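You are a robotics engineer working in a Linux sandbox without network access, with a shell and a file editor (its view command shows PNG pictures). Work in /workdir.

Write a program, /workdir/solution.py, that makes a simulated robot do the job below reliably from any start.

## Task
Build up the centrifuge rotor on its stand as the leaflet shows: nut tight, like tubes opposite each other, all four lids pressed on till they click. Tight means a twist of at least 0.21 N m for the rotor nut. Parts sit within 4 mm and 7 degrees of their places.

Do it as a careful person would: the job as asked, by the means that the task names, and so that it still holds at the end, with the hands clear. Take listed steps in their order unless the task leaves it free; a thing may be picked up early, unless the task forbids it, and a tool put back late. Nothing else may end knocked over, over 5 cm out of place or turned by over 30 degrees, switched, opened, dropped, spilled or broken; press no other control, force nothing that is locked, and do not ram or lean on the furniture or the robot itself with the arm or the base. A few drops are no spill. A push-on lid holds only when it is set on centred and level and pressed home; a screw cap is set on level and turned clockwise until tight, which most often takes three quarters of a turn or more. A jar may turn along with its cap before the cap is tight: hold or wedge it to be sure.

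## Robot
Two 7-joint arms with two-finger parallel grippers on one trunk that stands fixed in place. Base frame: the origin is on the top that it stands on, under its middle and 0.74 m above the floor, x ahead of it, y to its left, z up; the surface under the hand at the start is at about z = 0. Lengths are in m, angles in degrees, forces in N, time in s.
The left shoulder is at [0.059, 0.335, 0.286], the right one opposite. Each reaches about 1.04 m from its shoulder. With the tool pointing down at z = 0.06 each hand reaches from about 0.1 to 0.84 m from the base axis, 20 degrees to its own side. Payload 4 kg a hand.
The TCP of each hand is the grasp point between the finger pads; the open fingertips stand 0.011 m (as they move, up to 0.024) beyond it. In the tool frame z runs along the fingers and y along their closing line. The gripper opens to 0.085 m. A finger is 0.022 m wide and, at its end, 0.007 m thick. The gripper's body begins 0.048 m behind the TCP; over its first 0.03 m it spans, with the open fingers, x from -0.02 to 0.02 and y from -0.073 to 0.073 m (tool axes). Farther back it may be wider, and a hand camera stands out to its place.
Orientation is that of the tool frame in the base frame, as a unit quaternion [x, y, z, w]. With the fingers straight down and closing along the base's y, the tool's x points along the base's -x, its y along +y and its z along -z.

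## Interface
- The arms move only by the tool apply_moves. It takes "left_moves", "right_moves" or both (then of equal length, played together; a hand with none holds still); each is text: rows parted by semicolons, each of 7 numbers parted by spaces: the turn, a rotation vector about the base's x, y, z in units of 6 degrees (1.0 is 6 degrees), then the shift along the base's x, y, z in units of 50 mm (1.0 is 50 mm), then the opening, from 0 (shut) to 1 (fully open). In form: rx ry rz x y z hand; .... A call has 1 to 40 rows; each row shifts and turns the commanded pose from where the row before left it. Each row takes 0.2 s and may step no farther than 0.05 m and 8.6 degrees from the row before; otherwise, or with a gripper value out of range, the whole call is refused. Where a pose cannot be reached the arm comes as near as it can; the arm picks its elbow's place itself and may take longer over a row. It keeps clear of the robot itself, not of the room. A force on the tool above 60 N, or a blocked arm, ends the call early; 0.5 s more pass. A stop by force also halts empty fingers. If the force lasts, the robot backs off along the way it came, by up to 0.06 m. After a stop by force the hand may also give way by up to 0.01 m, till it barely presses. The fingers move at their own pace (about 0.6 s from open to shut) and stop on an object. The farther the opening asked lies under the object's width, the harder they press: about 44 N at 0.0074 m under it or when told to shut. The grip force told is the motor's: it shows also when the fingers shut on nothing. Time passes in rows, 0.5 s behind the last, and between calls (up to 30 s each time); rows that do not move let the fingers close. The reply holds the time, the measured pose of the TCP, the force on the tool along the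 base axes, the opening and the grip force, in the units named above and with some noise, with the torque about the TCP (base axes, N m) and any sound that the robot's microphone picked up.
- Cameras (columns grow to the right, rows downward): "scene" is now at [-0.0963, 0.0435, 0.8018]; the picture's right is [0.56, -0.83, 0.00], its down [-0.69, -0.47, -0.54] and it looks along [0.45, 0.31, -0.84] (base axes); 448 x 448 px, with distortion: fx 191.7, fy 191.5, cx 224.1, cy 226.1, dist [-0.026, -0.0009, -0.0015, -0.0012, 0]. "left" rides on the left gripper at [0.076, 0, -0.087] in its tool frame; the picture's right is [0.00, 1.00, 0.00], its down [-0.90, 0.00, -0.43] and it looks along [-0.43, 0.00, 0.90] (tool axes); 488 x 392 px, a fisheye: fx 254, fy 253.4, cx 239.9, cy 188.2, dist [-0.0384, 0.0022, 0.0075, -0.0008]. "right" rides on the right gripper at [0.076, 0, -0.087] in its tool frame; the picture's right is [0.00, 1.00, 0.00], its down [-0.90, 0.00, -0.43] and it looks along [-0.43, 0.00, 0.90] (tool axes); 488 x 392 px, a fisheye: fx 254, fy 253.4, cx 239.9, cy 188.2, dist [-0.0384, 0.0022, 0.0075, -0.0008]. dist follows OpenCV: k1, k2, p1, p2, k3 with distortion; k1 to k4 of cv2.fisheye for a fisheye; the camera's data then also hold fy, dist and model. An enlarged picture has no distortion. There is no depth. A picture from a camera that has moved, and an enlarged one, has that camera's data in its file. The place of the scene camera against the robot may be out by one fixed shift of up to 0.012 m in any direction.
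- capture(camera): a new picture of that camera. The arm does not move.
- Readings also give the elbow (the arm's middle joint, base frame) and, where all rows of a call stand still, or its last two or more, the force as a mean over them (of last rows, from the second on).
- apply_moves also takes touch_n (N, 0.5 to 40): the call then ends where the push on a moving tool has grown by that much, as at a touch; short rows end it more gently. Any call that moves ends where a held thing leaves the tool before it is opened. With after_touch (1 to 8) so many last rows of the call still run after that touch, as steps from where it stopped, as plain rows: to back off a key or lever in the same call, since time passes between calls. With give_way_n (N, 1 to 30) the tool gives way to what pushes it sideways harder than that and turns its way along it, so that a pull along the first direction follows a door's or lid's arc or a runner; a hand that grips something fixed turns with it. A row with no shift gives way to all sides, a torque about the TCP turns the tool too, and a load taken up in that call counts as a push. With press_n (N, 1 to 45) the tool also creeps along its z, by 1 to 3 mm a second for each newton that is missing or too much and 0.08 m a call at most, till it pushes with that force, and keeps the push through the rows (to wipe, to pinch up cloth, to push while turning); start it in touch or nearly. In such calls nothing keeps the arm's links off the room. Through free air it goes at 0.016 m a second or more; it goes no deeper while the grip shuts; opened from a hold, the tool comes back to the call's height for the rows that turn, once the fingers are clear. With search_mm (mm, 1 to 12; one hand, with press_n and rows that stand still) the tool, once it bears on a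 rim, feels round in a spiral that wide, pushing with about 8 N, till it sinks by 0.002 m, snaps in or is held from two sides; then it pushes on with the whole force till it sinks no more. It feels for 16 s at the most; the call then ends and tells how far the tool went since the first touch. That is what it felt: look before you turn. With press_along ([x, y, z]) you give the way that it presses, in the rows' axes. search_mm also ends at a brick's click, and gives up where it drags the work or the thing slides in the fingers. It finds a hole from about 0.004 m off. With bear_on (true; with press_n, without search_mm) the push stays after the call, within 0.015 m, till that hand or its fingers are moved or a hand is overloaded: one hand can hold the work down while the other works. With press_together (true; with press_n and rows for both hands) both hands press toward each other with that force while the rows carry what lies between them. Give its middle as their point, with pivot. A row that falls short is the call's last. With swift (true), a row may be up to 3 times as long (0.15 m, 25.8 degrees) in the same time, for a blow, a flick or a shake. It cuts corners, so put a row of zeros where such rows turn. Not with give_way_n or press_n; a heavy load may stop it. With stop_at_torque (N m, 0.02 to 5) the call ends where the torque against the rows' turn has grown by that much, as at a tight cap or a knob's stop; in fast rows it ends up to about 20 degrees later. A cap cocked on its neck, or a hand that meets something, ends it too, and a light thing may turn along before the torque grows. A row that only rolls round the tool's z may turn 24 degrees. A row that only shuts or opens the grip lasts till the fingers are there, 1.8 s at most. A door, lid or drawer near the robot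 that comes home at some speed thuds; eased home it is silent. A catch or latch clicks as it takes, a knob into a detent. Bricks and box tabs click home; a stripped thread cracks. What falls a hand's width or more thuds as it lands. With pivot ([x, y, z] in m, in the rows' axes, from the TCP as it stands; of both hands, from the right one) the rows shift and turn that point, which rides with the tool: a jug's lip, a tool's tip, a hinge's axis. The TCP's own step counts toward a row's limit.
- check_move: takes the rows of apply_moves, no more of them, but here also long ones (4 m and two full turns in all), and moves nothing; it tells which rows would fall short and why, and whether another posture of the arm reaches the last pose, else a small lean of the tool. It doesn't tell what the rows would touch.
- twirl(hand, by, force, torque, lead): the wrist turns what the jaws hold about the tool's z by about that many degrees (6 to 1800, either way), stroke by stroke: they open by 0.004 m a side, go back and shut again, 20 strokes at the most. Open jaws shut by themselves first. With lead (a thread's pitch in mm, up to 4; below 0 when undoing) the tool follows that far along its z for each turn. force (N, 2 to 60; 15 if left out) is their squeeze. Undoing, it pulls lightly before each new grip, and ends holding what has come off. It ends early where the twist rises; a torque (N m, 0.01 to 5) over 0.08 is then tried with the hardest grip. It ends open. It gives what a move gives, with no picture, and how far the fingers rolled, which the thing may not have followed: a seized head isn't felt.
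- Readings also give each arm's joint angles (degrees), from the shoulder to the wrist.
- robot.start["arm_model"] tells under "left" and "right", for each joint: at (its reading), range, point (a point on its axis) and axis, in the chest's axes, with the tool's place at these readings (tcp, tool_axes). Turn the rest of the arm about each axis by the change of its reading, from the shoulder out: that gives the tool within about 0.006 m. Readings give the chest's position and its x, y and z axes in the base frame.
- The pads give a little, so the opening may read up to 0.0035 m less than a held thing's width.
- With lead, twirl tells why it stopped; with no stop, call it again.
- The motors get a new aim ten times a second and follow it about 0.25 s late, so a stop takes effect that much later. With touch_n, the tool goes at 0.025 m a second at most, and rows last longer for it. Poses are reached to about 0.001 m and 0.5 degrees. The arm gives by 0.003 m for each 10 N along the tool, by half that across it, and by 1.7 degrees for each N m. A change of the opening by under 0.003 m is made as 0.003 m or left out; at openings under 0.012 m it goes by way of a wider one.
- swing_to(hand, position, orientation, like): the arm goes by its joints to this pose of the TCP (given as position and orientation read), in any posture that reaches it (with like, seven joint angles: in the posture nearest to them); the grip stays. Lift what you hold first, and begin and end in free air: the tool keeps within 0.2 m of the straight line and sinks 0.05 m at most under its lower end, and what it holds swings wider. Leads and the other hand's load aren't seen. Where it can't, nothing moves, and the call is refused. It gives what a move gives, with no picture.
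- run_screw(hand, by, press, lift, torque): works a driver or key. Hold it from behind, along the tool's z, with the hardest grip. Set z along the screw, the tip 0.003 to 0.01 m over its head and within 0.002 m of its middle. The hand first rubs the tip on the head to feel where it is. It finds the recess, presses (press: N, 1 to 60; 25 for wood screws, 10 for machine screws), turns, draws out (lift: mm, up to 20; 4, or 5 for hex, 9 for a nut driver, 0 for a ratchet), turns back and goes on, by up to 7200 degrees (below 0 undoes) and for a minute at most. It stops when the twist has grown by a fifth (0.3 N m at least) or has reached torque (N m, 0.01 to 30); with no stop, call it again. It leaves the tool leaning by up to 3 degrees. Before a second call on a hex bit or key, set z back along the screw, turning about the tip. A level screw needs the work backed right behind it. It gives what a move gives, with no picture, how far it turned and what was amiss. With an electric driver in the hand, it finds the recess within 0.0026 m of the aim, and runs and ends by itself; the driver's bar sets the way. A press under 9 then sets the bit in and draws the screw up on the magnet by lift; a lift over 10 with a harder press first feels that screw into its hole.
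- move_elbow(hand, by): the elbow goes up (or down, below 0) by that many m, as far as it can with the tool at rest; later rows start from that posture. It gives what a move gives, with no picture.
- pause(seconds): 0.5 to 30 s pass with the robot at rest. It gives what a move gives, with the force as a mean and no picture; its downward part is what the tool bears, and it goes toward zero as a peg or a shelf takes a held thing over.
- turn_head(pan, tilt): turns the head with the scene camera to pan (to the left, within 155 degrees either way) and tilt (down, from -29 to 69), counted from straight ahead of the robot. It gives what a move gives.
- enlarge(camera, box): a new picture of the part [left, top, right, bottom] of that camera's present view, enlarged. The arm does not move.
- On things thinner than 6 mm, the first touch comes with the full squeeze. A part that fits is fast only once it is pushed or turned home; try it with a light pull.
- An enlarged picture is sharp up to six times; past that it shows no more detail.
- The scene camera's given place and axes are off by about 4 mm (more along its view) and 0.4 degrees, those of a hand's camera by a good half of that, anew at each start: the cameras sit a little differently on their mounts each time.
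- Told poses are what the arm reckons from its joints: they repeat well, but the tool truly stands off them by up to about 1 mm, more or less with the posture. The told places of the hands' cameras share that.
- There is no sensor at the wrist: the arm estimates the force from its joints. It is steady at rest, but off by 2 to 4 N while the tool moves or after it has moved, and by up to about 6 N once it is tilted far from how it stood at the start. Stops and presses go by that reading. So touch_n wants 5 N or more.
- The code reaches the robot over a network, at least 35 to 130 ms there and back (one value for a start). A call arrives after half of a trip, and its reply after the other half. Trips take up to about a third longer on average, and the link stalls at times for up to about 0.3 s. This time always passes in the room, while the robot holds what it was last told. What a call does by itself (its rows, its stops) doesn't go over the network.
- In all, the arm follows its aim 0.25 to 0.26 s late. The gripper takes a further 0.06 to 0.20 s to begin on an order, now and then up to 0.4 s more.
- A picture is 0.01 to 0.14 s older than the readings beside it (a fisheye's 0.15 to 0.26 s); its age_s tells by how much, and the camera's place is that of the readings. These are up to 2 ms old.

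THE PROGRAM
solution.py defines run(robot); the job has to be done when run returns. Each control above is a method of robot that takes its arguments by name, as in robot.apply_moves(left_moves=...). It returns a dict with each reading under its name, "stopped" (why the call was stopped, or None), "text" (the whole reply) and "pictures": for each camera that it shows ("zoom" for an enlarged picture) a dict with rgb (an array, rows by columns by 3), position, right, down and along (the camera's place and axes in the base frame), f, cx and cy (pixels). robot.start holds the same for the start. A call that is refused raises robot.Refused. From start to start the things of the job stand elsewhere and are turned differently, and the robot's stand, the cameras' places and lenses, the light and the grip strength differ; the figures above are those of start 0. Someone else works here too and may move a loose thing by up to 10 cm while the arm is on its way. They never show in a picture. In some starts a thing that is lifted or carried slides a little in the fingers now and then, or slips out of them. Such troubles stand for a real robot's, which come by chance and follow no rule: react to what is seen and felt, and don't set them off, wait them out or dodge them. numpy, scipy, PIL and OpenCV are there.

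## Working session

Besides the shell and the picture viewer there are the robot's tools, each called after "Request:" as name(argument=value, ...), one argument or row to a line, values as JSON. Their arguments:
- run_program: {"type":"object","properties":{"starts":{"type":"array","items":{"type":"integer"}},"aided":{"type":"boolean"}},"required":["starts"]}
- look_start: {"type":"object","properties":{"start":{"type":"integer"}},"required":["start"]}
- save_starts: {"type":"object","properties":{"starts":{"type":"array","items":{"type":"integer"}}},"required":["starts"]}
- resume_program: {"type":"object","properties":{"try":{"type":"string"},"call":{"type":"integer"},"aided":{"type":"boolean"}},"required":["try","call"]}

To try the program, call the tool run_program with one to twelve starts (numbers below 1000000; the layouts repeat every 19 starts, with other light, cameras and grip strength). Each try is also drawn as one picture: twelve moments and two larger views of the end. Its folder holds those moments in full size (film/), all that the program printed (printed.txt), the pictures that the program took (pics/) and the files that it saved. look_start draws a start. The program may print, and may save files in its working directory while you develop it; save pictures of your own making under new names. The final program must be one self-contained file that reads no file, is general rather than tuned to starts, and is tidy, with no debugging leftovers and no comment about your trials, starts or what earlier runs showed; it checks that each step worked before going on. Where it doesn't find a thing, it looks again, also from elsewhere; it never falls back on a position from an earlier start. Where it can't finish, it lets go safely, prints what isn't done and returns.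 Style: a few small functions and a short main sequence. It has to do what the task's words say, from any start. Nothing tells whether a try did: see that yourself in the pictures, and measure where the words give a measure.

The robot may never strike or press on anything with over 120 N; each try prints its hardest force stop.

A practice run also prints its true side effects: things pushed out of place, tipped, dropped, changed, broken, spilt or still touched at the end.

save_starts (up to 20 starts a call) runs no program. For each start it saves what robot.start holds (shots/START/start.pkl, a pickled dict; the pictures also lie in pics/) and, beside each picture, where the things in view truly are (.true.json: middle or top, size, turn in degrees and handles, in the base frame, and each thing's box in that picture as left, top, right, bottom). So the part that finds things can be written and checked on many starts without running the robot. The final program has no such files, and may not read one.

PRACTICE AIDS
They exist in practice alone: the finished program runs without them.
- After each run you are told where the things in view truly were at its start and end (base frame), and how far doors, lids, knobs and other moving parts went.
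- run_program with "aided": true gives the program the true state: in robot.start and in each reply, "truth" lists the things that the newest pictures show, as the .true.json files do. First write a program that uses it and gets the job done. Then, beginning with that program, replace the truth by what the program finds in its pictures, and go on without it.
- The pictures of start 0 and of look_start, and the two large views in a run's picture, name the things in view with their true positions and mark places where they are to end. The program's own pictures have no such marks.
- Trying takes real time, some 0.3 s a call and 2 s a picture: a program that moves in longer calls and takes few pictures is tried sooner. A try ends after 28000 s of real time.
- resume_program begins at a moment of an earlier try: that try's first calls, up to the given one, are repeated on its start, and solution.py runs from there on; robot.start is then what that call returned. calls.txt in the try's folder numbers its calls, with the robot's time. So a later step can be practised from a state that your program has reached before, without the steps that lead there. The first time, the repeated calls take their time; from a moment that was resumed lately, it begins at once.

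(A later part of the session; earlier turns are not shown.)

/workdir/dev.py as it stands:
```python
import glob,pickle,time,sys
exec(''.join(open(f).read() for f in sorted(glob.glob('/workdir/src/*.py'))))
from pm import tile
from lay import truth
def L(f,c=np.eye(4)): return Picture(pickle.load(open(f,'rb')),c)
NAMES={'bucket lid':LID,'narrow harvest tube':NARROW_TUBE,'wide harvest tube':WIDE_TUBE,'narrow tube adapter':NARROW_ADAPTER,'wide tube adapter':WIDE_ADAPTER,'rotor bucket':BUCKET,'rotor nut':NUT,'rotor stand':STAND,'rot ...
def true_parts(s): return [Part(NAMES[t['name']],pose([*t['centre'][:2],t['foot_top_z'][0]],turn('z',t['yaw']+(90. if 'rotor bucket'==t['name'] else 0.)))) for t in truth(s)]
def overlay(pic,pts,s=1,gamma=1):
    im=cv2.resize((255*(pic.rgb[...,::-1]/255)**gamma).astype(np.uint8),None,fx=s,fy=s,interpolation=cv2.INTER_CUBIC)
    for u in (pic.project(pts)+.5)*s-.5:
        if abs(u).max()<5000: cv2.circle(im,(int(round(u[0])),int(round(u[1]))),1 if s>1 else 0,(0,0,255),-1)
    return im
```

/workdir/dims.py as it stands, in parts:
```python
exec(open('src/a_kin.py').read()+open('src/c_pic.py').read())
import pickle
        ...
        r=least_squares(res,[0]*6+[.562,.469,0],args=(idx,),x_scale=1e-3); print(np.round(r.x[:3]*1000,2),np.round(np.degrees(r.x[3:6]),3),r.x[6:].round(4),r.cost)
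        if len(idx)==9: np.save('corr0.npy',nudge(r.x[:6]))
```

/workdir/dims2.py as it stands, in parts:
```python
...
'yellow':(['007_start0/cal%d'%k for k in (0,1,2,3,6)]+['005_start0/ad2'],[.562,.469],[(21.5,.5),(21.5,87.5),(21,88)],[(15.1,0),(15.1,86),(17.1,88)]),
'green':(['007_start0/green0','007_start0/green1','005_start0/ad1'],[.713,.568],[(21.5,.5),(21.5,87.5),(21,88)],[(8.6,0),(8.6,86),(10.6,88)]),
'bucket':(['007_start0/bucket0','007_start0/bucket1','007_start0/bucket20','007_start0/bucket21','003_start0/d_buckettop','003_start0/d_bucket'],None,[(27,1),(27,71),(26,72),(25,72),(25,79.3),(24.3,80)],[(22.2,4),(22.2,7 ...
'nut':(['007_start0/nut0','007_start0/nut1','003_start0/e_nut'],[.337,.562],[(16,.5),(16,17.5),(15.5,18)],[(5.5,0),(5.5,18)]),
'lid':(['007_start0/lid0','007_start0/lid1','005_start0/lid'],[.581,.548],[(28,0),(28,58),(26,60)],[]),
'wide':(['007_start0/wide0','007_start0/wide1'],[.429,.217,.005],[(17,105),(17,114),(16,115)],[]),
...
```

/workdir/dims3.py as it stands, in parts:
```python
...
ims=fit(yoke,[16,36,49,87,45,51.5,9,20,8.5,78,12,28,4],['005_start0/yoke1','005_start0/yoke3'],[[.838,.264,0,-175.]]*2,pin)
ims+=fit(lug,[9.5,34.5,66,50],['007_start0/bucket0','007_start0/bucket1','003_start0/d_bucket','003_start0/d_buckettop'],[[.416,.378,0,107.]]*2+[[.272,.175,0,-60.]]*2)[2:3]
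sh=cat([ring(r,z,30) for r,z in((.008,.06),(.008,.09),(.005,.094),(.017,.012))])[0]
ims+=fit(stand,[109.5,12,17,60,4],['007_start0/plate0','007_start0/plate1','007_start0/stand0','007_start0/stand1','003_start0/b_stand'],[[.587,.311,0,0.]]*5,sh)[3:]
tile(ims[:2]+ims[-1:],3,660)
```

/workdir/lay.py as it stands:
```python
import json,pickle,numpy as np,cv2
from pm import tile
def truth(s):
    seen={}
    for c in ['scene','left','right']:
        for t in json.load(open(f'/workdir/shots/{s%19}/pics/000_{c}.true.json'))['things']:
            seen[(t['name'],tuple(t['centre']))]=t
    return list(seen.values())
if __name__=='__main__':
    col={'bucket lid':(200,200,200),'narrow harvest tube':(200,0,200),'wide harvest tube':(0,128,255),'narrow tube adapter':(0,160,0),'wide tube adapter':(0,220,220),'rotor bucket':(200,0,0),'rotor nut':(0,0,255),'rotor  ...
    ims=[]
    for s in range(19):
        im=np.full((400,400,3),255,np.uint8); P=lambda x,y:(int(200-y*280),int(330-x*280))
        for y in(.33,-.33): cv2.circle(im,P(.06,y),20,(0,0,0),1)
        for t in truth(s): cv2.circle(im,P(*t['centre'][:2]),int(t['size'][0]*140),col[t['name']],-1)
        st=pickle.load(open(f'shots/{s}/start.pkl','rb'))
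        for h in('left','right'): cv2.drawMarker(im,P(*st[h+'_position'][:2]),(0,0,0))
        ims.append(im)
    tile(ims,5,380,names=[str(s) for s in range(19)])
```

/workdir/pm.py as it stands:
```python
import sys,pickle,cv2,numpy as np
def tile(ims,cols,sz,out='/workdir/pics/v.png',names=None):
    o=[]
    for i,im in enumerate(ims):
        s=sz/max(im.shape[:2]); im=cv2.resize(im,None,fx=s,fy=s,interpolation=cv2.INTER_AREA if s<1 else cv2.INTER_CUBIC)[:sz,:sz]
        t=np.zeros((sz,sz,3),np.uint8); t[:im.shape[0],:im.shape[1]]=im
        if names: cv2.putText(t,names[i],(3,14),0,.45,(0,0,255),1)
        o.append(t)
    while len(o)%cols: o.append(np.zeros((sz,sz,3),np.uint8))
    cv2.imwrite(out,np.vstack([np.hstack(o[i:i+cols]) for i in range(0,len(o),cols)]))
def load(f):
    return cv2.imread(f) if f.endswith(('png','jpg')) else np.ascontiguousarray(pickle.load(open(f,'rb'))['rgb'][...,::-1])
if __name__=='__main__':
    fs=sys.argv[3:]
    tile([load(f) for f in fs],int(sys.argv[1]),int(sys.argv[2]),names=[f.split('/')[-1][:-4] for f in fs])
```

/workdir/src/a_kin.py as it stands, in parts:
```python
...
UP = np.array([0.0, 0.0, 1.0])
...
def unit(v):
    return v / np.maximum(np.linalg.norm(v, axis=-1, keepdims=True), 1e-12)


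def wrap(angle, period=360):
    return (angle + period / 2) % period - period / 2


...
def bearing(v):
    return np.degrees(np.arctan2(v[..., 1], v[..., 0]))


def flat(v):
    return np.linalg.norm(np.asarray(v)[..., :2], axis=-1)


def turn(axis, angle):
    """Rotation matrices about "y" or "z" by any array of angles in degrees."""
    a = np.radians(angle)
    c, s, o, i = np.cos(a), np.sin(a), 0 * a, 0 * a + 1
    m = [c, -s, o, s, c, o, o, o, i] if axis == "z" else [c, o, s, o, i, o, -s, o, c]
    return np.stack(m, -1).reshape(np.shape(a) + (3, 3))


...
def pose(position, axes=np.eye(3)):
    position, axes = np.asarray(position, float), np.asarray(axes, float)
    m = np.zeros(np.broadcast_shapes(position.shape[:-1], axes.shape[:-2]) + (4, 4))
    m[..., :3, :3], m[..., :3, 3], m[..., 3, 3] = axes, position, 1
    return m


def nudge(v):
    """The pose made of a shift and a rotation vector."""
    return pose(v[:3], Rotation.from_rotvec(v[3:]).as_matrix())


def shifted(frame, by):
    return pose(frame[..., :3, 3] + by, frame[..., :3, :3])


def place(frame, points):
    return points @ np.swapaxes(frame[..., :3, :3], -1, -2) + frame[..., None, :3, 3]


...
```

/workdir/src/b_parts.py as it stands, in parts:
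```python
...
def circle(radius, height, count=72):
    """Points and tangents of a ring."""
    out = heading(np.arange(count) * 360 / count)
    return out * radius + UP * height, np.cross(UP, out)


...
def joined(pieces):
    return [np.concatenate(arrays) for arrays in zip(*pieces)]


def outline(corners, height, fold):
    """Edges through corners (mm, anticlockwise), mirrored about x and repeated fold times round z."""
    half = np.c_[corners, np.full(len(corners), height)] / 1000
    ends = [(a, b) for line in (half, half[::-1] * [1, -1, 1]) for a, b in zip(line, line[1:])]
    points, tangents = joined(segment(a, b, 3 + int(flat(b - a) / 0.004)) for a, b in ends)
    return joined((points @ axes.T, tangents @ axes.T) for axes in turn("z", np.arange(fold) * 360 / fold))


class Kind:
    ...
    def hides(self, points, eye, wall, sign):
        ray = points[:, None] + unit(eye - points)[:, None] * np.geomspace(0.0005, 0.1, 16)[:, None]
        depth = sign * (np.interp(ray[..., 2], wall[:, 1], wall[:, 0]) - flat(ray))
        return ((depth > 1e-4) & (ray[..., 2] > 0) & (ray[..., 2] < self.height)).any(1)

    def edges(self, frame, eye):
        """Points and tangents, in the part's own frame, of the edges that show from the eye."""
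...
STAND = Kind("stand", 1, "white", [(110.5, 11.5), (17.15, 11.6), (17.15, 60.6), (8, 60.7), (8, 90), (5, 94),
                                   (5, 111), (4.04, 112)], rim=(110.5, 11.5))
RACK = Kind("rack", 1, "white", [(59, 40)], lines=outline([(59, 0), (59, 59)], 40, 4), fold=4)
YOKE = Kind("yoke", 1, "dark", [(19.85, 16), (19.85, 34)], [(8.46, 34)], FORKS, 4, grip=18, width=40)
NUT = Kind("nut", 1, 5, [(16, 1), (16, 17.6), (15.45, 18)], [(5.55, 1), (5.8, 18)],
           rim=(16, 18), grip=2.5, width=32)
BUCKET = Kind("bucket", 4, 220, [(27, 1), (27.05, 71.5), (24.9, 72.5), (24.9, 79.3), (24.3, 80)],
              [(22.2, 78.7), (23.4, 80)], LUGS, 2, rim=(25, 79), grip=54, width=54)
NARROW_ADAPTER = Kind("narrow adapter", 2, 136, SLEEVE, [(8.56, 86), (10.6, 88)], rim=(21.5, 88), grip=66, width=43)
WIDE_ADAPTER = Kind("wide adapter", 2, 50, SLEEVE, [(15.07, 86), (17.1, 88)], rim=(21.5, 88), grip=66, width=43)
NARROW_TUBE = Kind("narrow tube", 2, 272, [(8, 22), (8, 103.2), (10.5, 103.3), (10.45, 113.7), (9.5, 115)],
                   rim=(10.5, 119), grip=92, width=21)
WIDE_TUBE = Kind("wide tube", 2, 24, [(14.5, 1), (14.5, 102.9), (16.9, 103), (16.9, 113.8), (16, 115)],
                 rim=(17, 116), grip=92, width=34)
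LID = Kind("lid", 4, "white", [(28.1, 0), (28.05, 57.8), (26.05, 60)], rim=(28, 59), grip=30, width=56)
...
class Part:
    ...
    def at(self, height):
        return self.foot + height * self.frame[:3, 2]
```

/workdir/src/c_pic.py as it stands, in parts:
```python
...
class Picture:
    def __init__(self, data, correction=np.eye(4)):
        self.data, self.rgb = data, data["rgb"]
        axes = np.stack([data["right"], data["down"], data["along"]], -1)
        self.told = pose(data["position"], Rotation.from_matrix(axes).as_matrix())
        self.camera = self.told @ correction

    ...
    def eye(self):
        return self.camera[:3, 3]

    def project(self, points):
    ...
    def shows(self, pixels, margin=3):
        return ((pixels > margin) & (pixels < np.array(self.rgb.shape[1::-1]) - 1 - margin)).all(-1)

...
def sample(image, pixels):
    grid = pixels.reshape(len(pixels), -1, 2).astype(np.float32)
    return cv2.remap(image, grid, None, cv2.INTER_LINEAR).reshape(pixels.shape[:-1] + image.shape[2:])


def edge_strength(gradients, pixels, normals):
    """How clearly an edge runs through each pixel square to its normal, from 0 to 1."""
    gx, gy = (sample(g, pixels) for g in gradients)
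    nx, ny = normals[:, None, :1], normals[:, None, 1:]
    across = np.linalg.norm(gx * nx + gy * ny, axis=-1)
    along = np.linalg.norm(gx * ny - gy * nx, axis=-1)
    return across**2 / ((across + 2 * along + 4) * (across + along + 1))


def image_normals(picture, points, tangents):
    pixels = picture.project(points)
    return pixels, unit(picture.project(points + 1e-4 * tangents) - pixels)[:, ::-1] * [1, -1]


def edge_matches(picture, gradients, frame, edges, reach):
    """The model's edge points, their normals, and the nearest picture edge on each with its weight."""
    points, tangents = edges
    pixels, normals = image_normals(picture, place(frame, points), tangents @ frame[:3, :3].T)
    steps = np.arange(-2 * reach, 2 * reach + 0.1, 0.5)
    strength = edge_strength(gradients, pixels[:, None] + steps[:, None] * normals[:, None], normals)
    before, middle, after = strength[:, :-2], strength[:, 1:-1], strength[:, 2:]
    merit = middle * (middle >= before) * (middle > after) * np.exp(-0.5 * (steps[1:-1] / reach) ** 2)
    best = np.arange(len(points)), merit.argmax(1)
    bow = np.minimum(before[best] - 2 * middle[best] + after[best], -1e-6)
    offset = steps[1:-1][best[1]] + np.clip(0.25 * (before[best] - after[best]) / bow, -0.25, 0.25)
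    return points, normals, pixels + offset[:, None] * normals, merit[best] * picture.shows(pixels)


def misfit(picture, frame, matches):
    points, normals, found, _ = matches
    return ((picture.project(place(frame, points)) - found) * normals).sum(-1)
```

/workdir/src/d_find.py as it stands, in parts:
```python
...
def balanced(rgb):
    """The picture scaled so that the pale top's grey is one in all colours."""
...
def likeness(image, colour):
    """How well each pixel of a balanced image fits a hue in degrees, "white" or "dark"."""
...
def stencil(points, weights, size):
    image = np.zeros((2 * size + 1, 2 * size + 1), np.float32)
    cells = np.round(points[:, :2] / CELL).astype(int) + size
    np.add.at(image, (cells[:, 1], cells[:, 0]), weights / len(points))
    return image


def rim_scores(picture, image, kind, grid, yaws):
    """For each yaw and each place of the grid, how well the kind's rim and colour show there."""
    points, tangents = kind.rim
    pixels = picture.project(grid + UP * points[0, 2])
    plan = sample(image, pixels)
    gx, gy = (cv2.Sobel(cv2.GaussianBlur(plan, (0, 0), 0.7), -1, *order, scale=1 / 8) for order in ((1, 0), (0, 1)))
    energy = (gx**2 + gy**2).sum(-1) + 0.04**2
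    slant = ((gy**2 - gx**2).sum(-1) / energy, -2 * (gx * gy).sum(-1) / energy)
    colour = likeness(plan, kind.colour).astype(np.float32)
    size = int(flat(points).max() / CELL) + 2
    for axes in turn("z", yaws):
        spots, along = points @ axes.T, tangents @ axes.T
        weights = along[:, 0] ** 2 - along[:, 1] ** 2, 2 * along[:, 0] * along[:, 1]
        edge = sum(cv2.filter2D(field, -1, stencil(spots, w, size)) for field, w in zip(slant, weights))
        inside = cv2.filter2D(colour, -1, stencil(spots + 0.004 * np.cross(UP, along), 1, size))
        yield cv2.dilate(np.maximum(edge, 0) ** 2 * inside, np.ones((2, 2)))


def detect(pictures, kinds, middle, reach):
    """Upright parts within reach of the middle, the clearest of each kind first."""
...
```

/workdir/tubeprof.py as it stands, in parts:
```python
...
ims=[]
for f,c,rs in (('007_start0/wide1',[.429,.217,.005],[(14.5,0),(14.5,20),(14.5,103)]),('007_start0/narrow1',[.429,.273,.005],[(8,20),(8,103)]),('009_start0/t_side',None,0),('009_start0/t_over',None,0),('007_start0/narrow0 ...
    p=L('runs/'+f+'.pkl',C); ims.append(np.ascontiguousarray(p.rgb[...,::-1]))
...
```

View /workdir/pics/v.png

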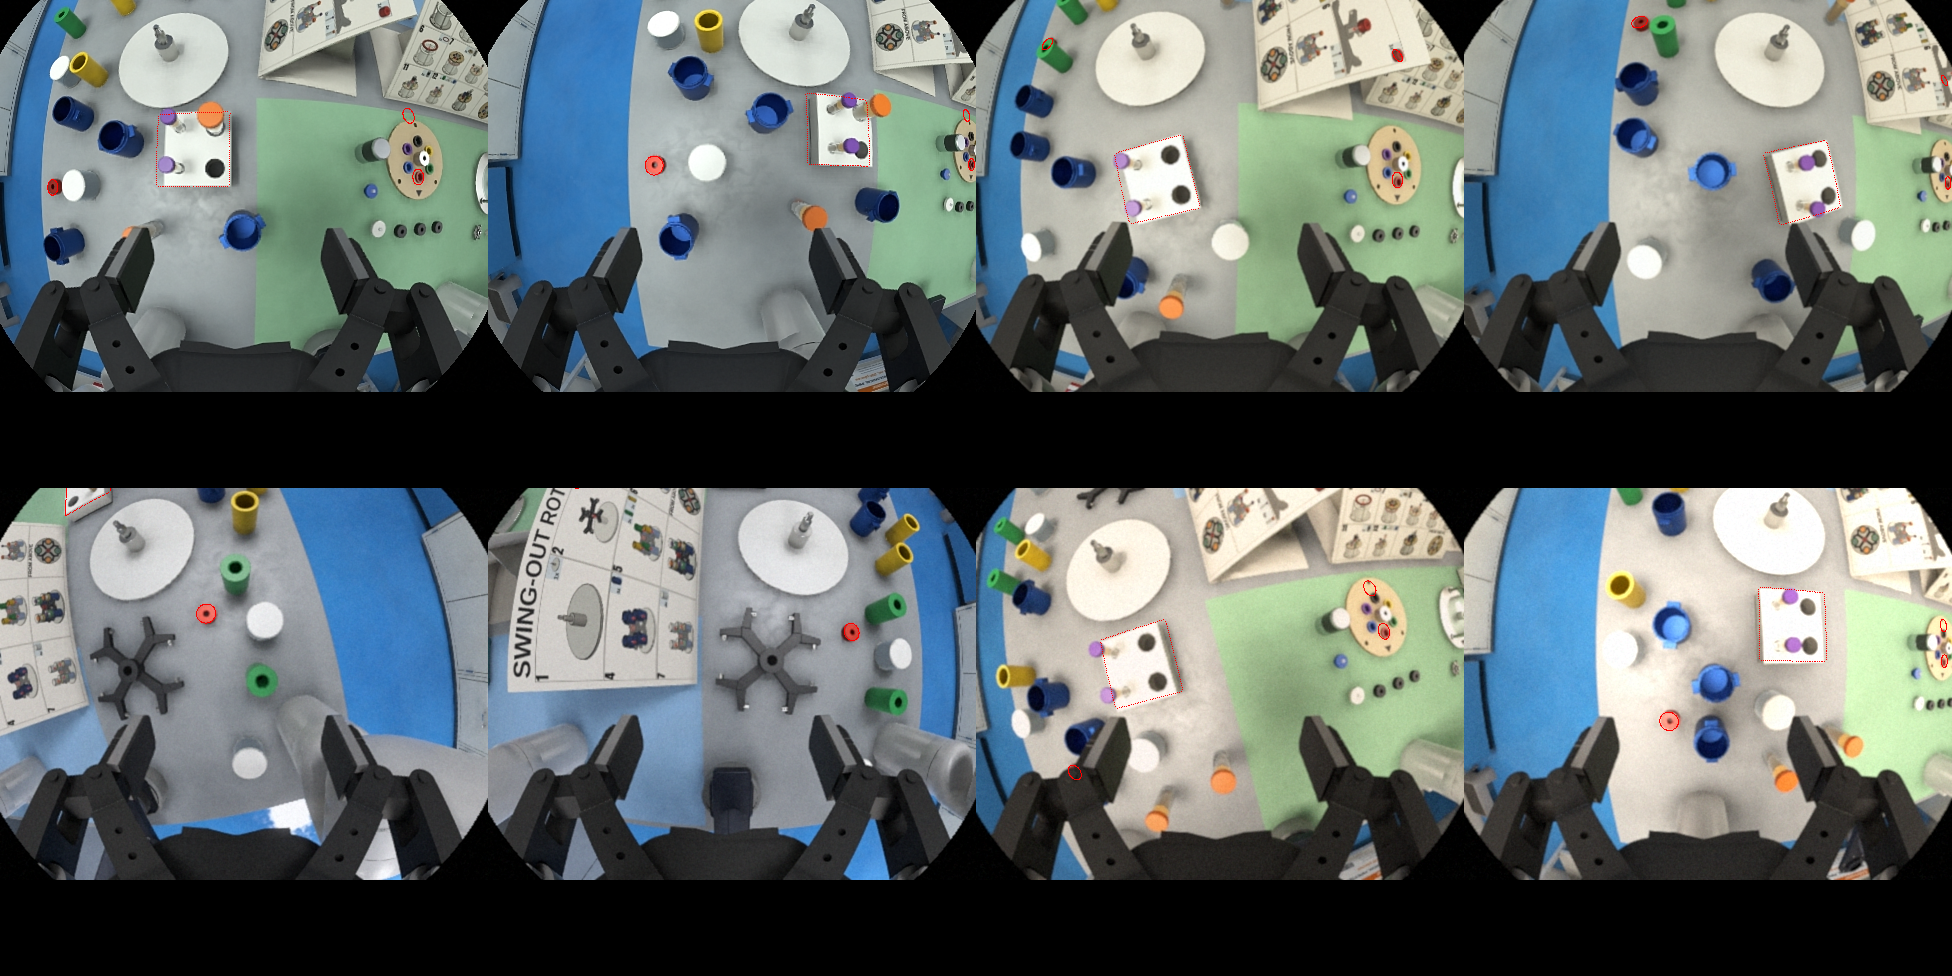

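```bash
cd /workdir; python - <<'E'
import re
s=open('src/a_kin.py').read()
s=s.replace('''    """The pose made of a shift and a rotation vector."""
    return pose(v[:3], Rotation.from_rotvec(v[3:]).as_matrix())''','''    """The pose made of a shift and a rotation vector in degrees."""
    return pose(v[..., :3], Rotation.from_rotvec(v[..., 3:], degrees=True).as_matrix())''')
open('src/a_kin.py','w').write(s)
s=open('src/d_find.py').read()
s=s.replace('''        inside = cv2.filter2D(colour, -1, stencil(spots + 0.004 * np.cross(UP, along), 1, size))
        yield cv2.dilate(np.maximum(edge, 0) ** 2 * inside, np.ones((2, 2)))''','''        near, deep = (cv2.filter2D(colour, -1, stencil(spots + d * np.cross(UP, along), 1, size)) for d in (0.004, 0.008))
        yield cv2.dilate(np.maximum(edge, 0) ** 2 * np.minimum(near, deep), np.ones((3, 3)))''')
s=s.replace('''        yield cv2.dilate(np.maximum(edge, 0) ** 2 * np.minimum(near, deep), np.ones((3, 3)))''','''        yield cv2.GaussianBlur(np.maximum(edge, 0) ** 2 * np.minimum(near, deep), (0, 0), 0.6)''')
s+='''

def pixel_size(picture, point):
    return np.linalg.norm(point - picture.eye) / picture.data["f"]


def search(pictures, kind, frame, pivot, slack):
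    """The best of ever finer grids of poses round frame, up to slack along and about the pivot's axes."""
    local = np.linalg.inv(pivot) @ frame
    points = place(local, kind.edges(frame, pictures[0].eye)[0])
    lever = np.r_[1, 1, 1, np.radians([np.linalg.norm(np.cross(axis, points), axis=1).mean() for axis in np.eye(3)])]
    finest = 1.5 * min(pixel_size(picture, frame[:3, 3]) for picture in pictures)
    best, span = np.zeros(6), slack * lever
    while span.max() > finest:
        step = next(s for s in finest * 1.15 ** np.arange(60) if np.prod(2 * np.round(span / s) + 1) < 3000)
        ranges = [np.arange(-n, n + 1) * step for n in np.round(span / step)]
        tries = best + np.stack(np.meshgrid(*ranges), -1).reshape(-1, 6) / lever
        frames, scores = pivot @ nudge(tries) @ local, 0
        for picture in pictures:
            points, tangents = kind.edges(pivot @ nudge(best) @ local, picture.eye)
            points, tangents = points[:: len(points) // 150 + 1], tangents[:: len(points) // 150 + 1]
            pixels = picture.project(place(frames, points))
            along = picture.project(place(frames, points + 1e-4 * tangents)) - pixels
            blur = max(1.0, 0.6 * step / pixel_size(picture, frame[:3, 3]))
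            scores = scores + edge_strength(picture.gradients(blur), pixels, unit(along)).mean(1)
        best = tries[(scores * (1 - 0.05 * ((tries / np.maximum(slack, 1e-9)) ** 2).sum(1))).argmax()]
        span = np.minimum(span, 1.5 * step) * (step > finest)
    return best


def fit(pictures, kind, frame, slack, pivot=None):
    """The part whose edges fit the pictures best, up to slack (mm, degrees) from frame in the pivot's axes."""
    pivot = frame if pivot is None else pivot
    local, slack = np.linalg.inv(pivot) @ frame, np.array(slack) / [1000, 1000, 1000, 1, 1, 1]
    share = search(pictures, kind, frame, pivot, slack) / np.maximum(slack, 1e-9)
    gradients = [picture.gradients(1.2) for picture in pictures]

    def placed(share):
        return pivot @ nudge(share * slack) @ local

    def errors(share):
        return np.concatenate([2 * share] + [misfit(p, placed(share), m) * m[3] for p, m in zip(pictures, matches)])

    for reach in (3, 2, 1.5):
        frame = placed(share)
        matches = [edge_matches(p, g, frame, kind.edges(frame, p.eye), reach) for p, g in zip(pictures, gradients)]
        share = least_squares(errors, share, loss="cauchy", f_scale=0.5).x
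    return Part(kind, placed(share), max(match[3].mean() for match in matches))
'''
open('src/d_find.py','w').write(s)
s=open('src/c_pic.py').read()
a=s.index('def edge_strength'); b=s.index('def edge_matches')
s=s[:a]+'''def edge_strength(gradients, pixels, directions):
    """How clearly an edge runs through each pixel in its direction, from 0 to 1."""
    gx, gy = (sample(g, pixels) for g in gradients)
    across = np.linalg.norm(gx * directions[..., 1:] - gy * directions[..., :1], axis=-1)
    along = np.linalg.norm(gx * directions[..., :1] + gy * directions[..., 1:], axis=-1)
    return across**2 / ((across + 2 * along + 4) * (across + along + 1))


'''+s[b:]
s=s.replace('''    pixels, normals = image_normals(picture, place(frame, points), tangents @ frame[:3, :3].T)
''','''    pixels = picture.project(place(frame, points))
    directions = unit(picture.project(place(frame, points + 1e-4 * tangents)) - pixels)
    normals = directions[:, ::-1] * [1, -1]
''').replace("steps[:, None] * normals[:, None], normals)","steps[:, None] * normals[:, None], directions[:, None])")
open('src/c_pic.py','w').write(s)
s=open('src/b_parts.py').read()
s=s.replace('[(59, 40)], lines=outline([(59, 0), (59, 59)], 40, 4)','[(56, 40)], lines=outline([(56, 0), (56, 56)], 40, 4)')
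open('src/b_parts.py','w').write(s)
E
cat > t3.py <<'E'
from dev import *
C=np.load('corr0.npy'); rng=np.random.default_rng(0)
ims=[]
def test(f,kind,F,slack,pivot=None,n=4):
    p=L('runs/'+f+'.pkl',C); out=[]; t=time.time()
    if F is None:
        tool=p.data['tool']; F=pose(tool[:3,3]-UP*pivot,tool[:3,:3]@np.diag([1.,-1,-1])@turn('z',90.))
        pv=pose(tool[:3,3],tool[:3,:3]@np.diag([1.,-1,-1]))
    else: pv=F
    for i in range(n):
        d=nudge(rng.uniform(-.8,.8,6)*np.array(slack)/[1e3,1e3,1e3,1,1,1]*(i>0))
        F0=pv@d@np.linalg.inv(pv)@F
        r=fit([p],kind,F0,slack,pv@d); e=np.linalg.inv(pv)@r.frame@np.linalg.inv(F)@pv
        v=np.r_[e[:3,3]*1000,Rotation.from_matrix(e[:3,:3]).as_rotvec(degrees=True)]
        out.append(' '.join(f'{x:.1f}' for x,s in zip(v,slack) if s)+f' ({r.score:.2f})')
        if i==0: ims.append(overlay(p,place(r.frame,kind.edges(r.frame,p.eye)[0]),2,.7))
    bad=fit([p],kind,shifted(F,[.017,.02,0]),np.array(slack)*.5,pv).score
    print(f[11:],' | '.join(out),f'bad {bad:.2f} {(time.time()-t)/(n+1):.1f}s')
S=[8,8,0,0,0,0]
test('007_start0/cal0',WIDE_ADAPTER,pose([.562,.469,0]),S)
test('007_start0/green1',NARROW_ADAPTER,pose([.713,.568,0]),S)
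test('007_start0/bucket1',BUCKET,pose([.416,.378,0],turn('z',107.)),[8,8,0,0,0,90])
test('007_start0/nut1',NUT,pose([.337,.562,0]),S)
test('007_start0/lid1',LID,pose([.581,.548,0]),S)
test('007_start0/narrow1',NARROW_TUBE,pose([.429,.273,.005]),[8,8,3,0,0,0])
test('007_start0/plate1',STAND,pose([.587,.311,0]),S)
test('008_start0/y_hover',YOKE,pose([.838,.263,0],turn('z',5.)),[8,8,0,0,0,8])
H=[8,.5,12,0,12,0]
test('009_start0/b_over',BUCKET,None,[8,.5,12,0,12,3],.076)
test('009_start0/a_over',WIDE_ADAPTER,None,H,.088)
test('009_start0/t_over',WIDE_TUBE,None,H,.115)
test('009_start0/l_over',LID,None,H,.052)
test('008_start0/n_over',NUT,None,H,.025)
tile(ims[1:],4,488)
E
python t3.py
```

```text
cal0 0.0 0.3 (0.50) | 0.0 0.3 (0.50) | 0.0 0.3 (0.50) | 0.0 0.3 (0.50) bad 0.07 0.1s
green1 0.7 -0.0 (0.47) | 0.7 -0.0 (0.47) | 0.7 -0.0 (0.47) | 0.7 -0.0 (0.47) bad 0.02 0.1s
bucket1 0.6 -0.1 -0.3 (0.49) | 0.7 -0.1 -48.0 (0.46) | 0.6 -0.1 -0.3 (0.50) | 0.7 -0.1 59.9 (0.45) bad 0.05 0.1s
nut1 -0.2 0.3 (0.51) | -0.2 0.3 (0.51) | -0.2 0.3 (0.51) | -0.2 0.3 (0.51) bad 0.05 0.1s
lid1 0.8 -0.5 (0.43) | 0.8 -0.5 (0.43) | 0.8 -0.5 (0.43) | 0.8 -0.5 (0.43) bad 0.03 0.1s
narrow1 0.3 0.1 1.5 (0.37) | 0.3 0.1 1.5 (0.37) | 0.3 0.0 1.4 (0.37) | 0.3 0.1 1.5 (0.36) bad 0.06 0.1s
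plate1 -0.2 -0.5 (0.41) | -0.2 -0.5 (0.41) | -0.2 -0.5 (0.41) | -0.2 -0.5 (0.41) bad 0.10 0.0s
y_hover -0.6 1.0 0.5 (0.56) | -0.6 1.0 0.5 (0.56) | -0.6 1.0 0.5 (0.56) | -0.6 1.0 0.5 (0.56) bad 0.11 0.1s
b_over 0.4 -0.3 0.8 0.1 0.0 (0.50) | 0.4 -0.3 0.8 0.1 -1.3 (0.49) | 0.3 -0.3 0.8 0.1 1.1 (0.50) | 0.4 -0.3 0.8 0.1 -0.7 (0.49) bad 0.08 0.2s
a_over 0.7 0.1 -0.5 0.5 (0.41) | 0.7 0.1 -0.5 0.5 (0.40) | 0.7 0.1 -0.5 0.5 (0.40) | 0.7 0.1 -0.5 0.5 (0.41) bad 0.12 0.1s
t_over -0.5 0.1 0.8 0.2 (0.41) | -0.2 0.1 1.2 0.2 (0.41) | -0.3 0.1 1.2 0.2 (0.41) | -0.2 0.1 1.3 0.2 (0.41) bad 0.18 0.1s
l_over -0.7 -0.0 0.1 0.4 (0.45) | -0.5 0.0 0.2 0.3 (0.46) | -0.5 -0.0 0.2 0.3 (0.45) | -0.5 -0.0 0.2 0.3 (0.45) bad 0.10 0.1s
n_over 0.7 -0.3 1.2 -0.5 (0.52) | 0.7 -0.4 1.2 -0.5 (0.52) | 0.7 -0.3 1.2 -0.5 (0.52) | 0.7 -0.4 1.2 -0.5 (0.52) bad 0.15 0.1s
```

View /workdir/pics/v.png

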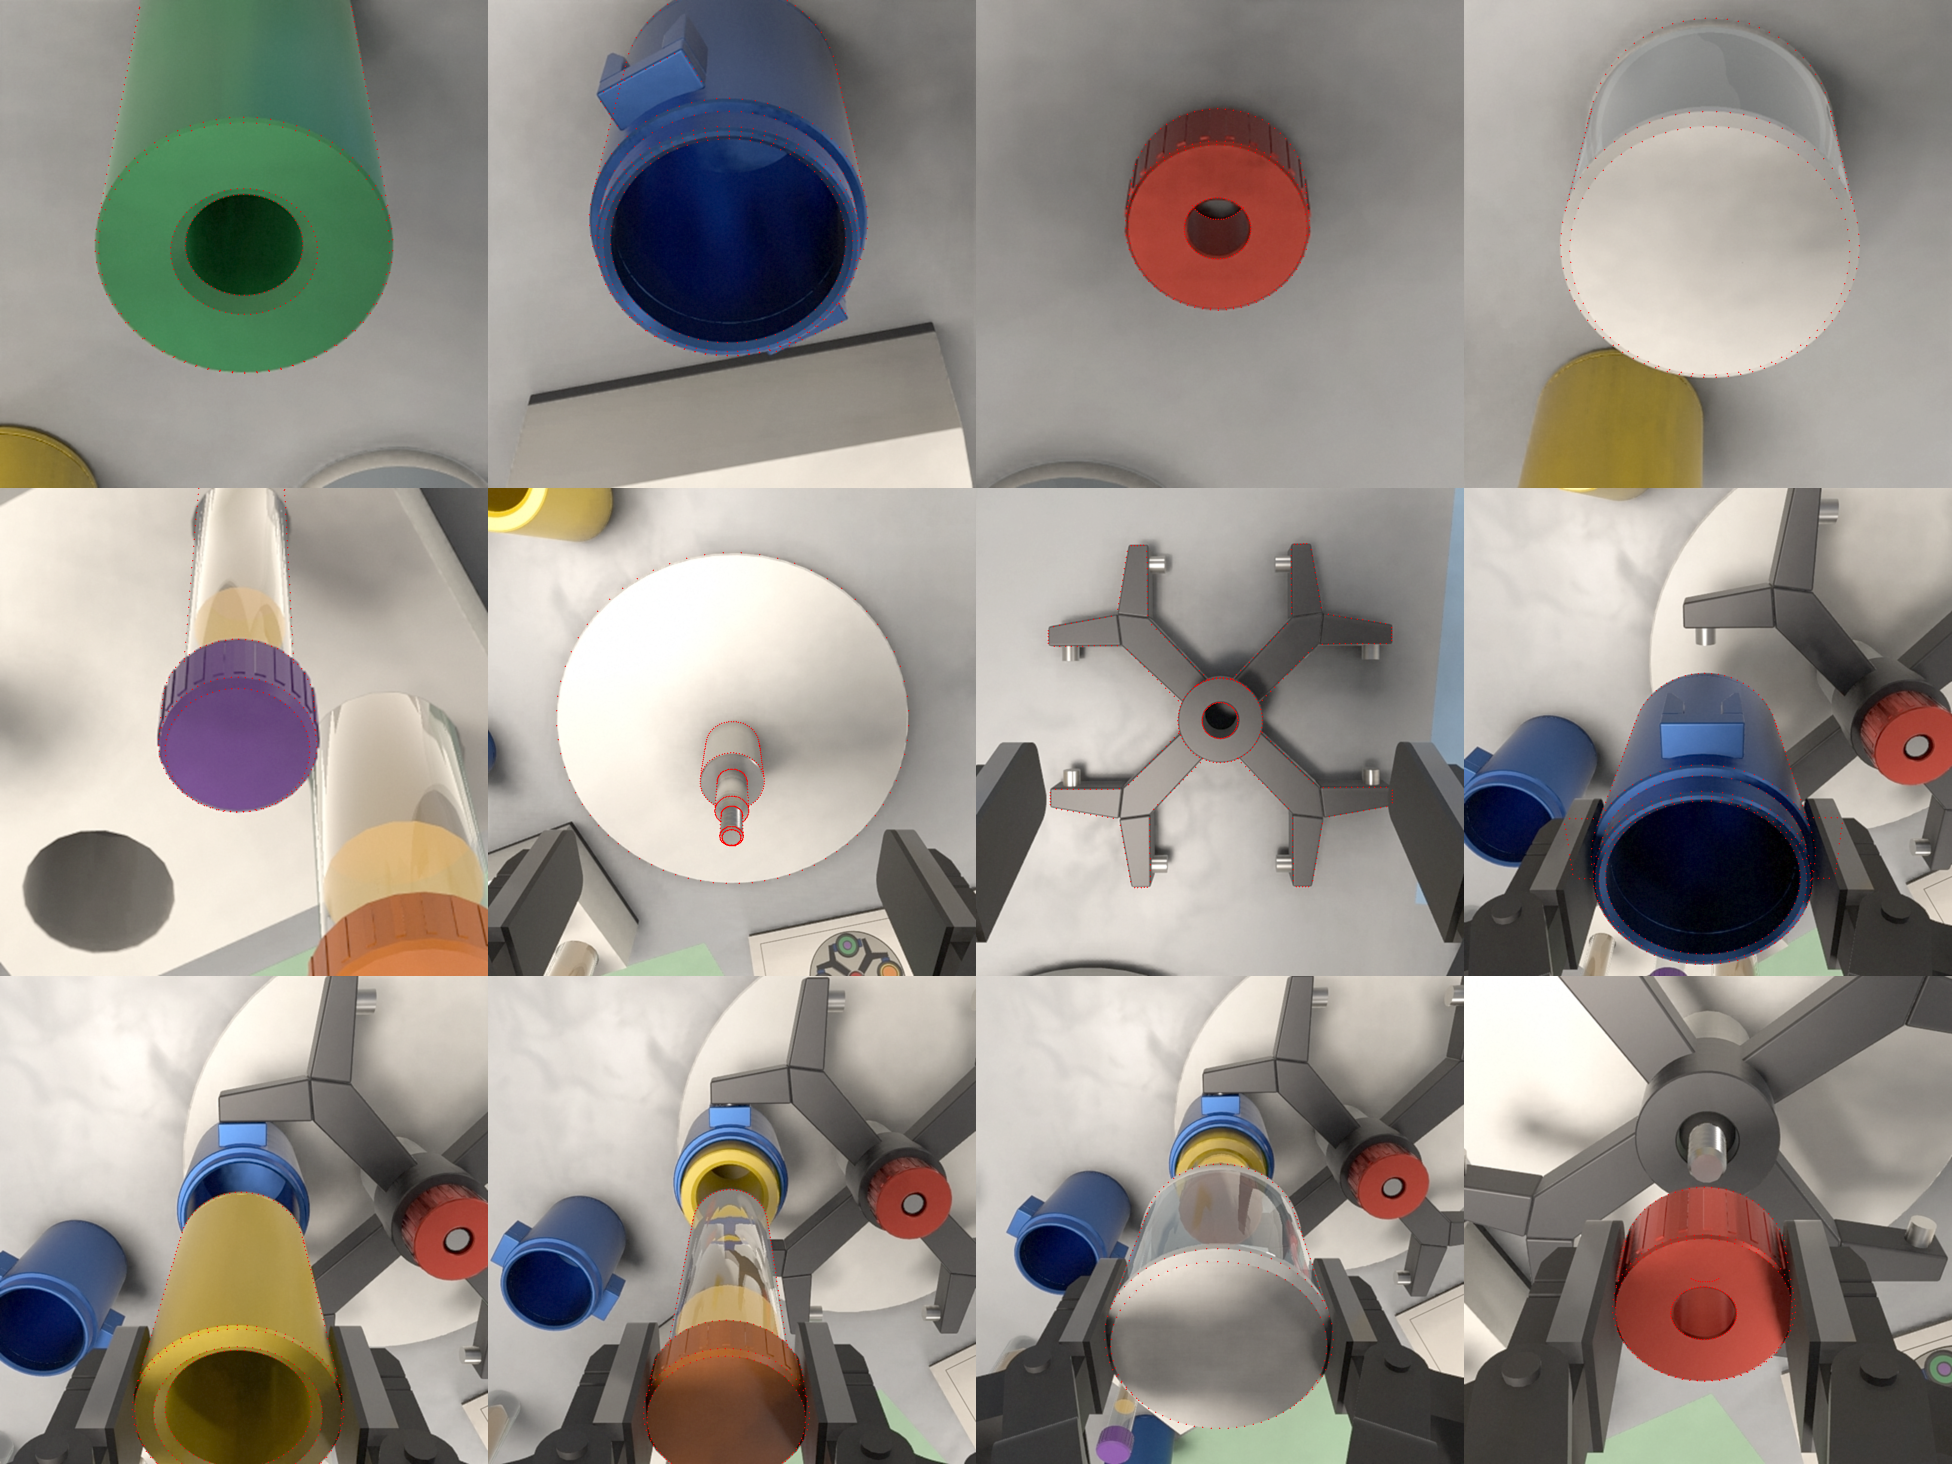

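```bash
cd /workdir; python - <<'E'
import pickle,numpy as np
st=pickle.load(open('shots/0/start.pkl','rb'))
print([ (j['range']) for j in st['arm_model']['left']['joints']] if 'joints' in st['arm_model']['left'] else st['arm_model']['left'])
print(st['pictures']['scene']['position'])
s=open('src/b_parts.py').read()
s=s.replace("np.geomspace(0.0005, 0.1, 16)","np.geomspace(0.0005, 0.1, 32)")
open('src/b_parts.py','w').write(s)
s=open('src/d_find.py').read()
s=s.replace('''            points, tangents = points[:: len(points) // 150 + 1], tangents[:: len(points) // 150 + 1]
''','''            every = len(points) * len(tries) // 500000 + 1
            points, tangents = points[::every], tangents[::every]
''').replace("best = tries[(scores * (1 - 0.05 * ((tries / np.maximum(slack, 1e-9)) ** 2).sum(1))).argmax()]","best = tries[scores.argmax()]")
open('src/d_find.py','w').write(s)
E
cat > t4.py <<'E'
from dev import *
for d in sorted(glob.glob('runs/010_*')):
    s=int(d.split('start')[1]); T=true_parts(s); P=[L(f'{d}/s{k}_w.pkl') for k in range(6)]; o=[]
    for t in T:
        if t.kind is BUCKET:
            ps=sorted(P,key=lambda p:np.linalg.norm(p.project(t.at(.08))-[240,130]))[:2]
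            r=[]
            for p in ps:
                f=fit([p],BUCKET,pose(t.foot),[9,9,0,0,0,0]); f=fit([p],BUCKET,f.frame,[0,0,0,0,0,90])
                r.append(f'{wrap(bearing(f.frame[:3,0])-bearing(t.frame[:3,0]),180):.0f}({f.score:.2f})')
            o.append(' '.join(r))
    print(s,' | '.join(o))
E
python t4.py
```

```text
{'at': [-11.38, 25.02, 33.76, 79.92, -13.86, 79.16, -134.76], 'range': [[-175.0, 175.0], [-126.0, 126.0], [-175.0, 175.0], [2.0, 145.0], [-175.0, 175.0], [-117.0, 117.0], [-175.0, 175.0]], 'point': [[0.06, 0.33, -0.1283], [0.0589, 0.3353, 0.0], [0.1449, 0.3591, 0.1907], [0.2363, 0.3721, 0.3798], [0.3847, 0.5129, 0.3392], [0.4581, 0.5866, 0.3194], [0.4583, 0.5865, 0.1519]], 'axis': [[0.0, 0.0, -1.0], [-0.1974, 0.9803, 0.0], [0.4146, 0.0835, 0.9062], [-0.6577, 0.7156, 0.235], [0.6917, 0.6974, -0.1875], [-0.71, 0.7042, -0.0002], [0.0006, 0.0003, -1.0]], 'slides': [False, False, False, False, False, False, False], 'tcp': [0.4584, 0.5866, 0.0099], 'tool_axes': [[-1.0, 0.0001, -0.0006], [0.0001, 1.0, 0.0003], [0.0006, 0.0003, -1.0]]}
[-0.0963  0.0435  0.8018]
19 58(0.49) -70(0.51) | -65(0.51) -30(0.48) | -1(0.54) 16(0.46) | 84(0.49) 65(0.46)
21 -79(0.50) -70(0.44) | -55(0.43) 54(0.38) | -1(0.49) 89(0.48) | -73(0.45) 35(0.28)
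25 -1(0.50) 13(0.05) | -1(0.50) -28(0.45) | -11(0.49) 1(0.50) | 73(0.47) 78(0.44)
26 -1(0.45) 16(0.47) | -3(0.51) -26(0.46) | 89(0.43) -15(0.40) | 0(0.50) 5(0.18)
30 -1(0.47) 30(0.34) | -82(0.47) 83(0.02) | -36(0.39) -82(0.44) | -3(0.51) -2(0.47)
33 41(0.47) -3(0.46) | 4(0.48) 81(0.35) | 1(0.46) -59(0.36) | -1(0.46) 9(0.40)
35 -50(0.51) -2(0.50) | -1(0.50) -20(0.50) | 5(0.51) -6(0.12) | 82(0.47) -28(0.49)
37 6(0.53) -0(0.50) | -3(0.52) -25(0.47) | 0(0.47) -21(0.49) | -38(0.41) 36(0.29)
```

```bash
cd /workdir; cat >> src/d_find.py <<'E'


def turned_to_lugs(pictures, bucket):
    """The bucket turned to where blue stands out beside its body."""
    frames, votes = bucket.frame @ pose(np.zeros(3), turn("z", np.arange(0.0, 180, 2))), 0
    lugs = np.array([(x, y, z) for x in (-32, 32) for y in (-8, -4, 0, 4, 8) for z in (58, 64)]) / 1000
    body = place(bucket.frame, joined(circle(0.028, height) for height in (0, 0.076))[0])
    for picture in pictures:
        if picture.shows(picture.project(body)).all():
            blue = likeness(balanced(picture.rgb), BUCKET.colour).astype(np.float32)
            seen = sample(blue, picture.project(body[None] * 0.8 + bucket.at(0.04) * 0.2)).mean()
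            blue -= 0.5
            cv2.fillConvexPoly(blue, cv2.convexHull(np.round(picture.project(body)).astype(np.int32)), 0)
            votes = votes + seen**4 * sample(blue, picture.project(place(frames, lugs))).sum(1)
    return Part(BUCKET, frames[np.argmax(votes)], bucket.score)
E
cat > t4.py <<'E'
from dev import *
for d in sorted(glob.glob('runs/010_*')):
    s=int(d.split('start')[1]); T=true_parts(s); P=[L(f'{d}/s{k}_w.pkl') for k in range(6)]; o=[]
    S=[p for p in T if p.kind is STAND][0]
    for f in detect(P,[BUCKET],S.foot,.56)[:4]:
        t=min(T,key=lambda t:flat(t.foot-f.foot))
        f=turned_to_lugs(P,f)
        o.append(f'{wrap(bearing(f.frame[:3,0])-bearing(t.frame[:3,0]),180):.0f}({f.score:.2f})')
    print(s,' | '.join(o))
E
python t4.py
```

```text
19 3(0.62) | 0(0.56) | 3(0.55) | 5(0.42)
21 0(0.61) | -1(0.59) | 5(0.56) | 3(0.20)
25 2(0.54) | 0(0.53) | 7(0.52) | 0(0.50)
26 0(0.59) | 3(0.57) | 0(0.37) | 13(0.20)
30 -1(0.59) | 2(0.49) | 0(0.47) | -3(0.29)
33 -3(0.66) | 6(0.58) | 2(0.57) | -1(0.49)
35 0(0.60) | 1(0.60) | 0(0.58) | -3(0.54)
37 0(0.66) | 0(0.48) | -1(0.48) | 1(0.25)
```

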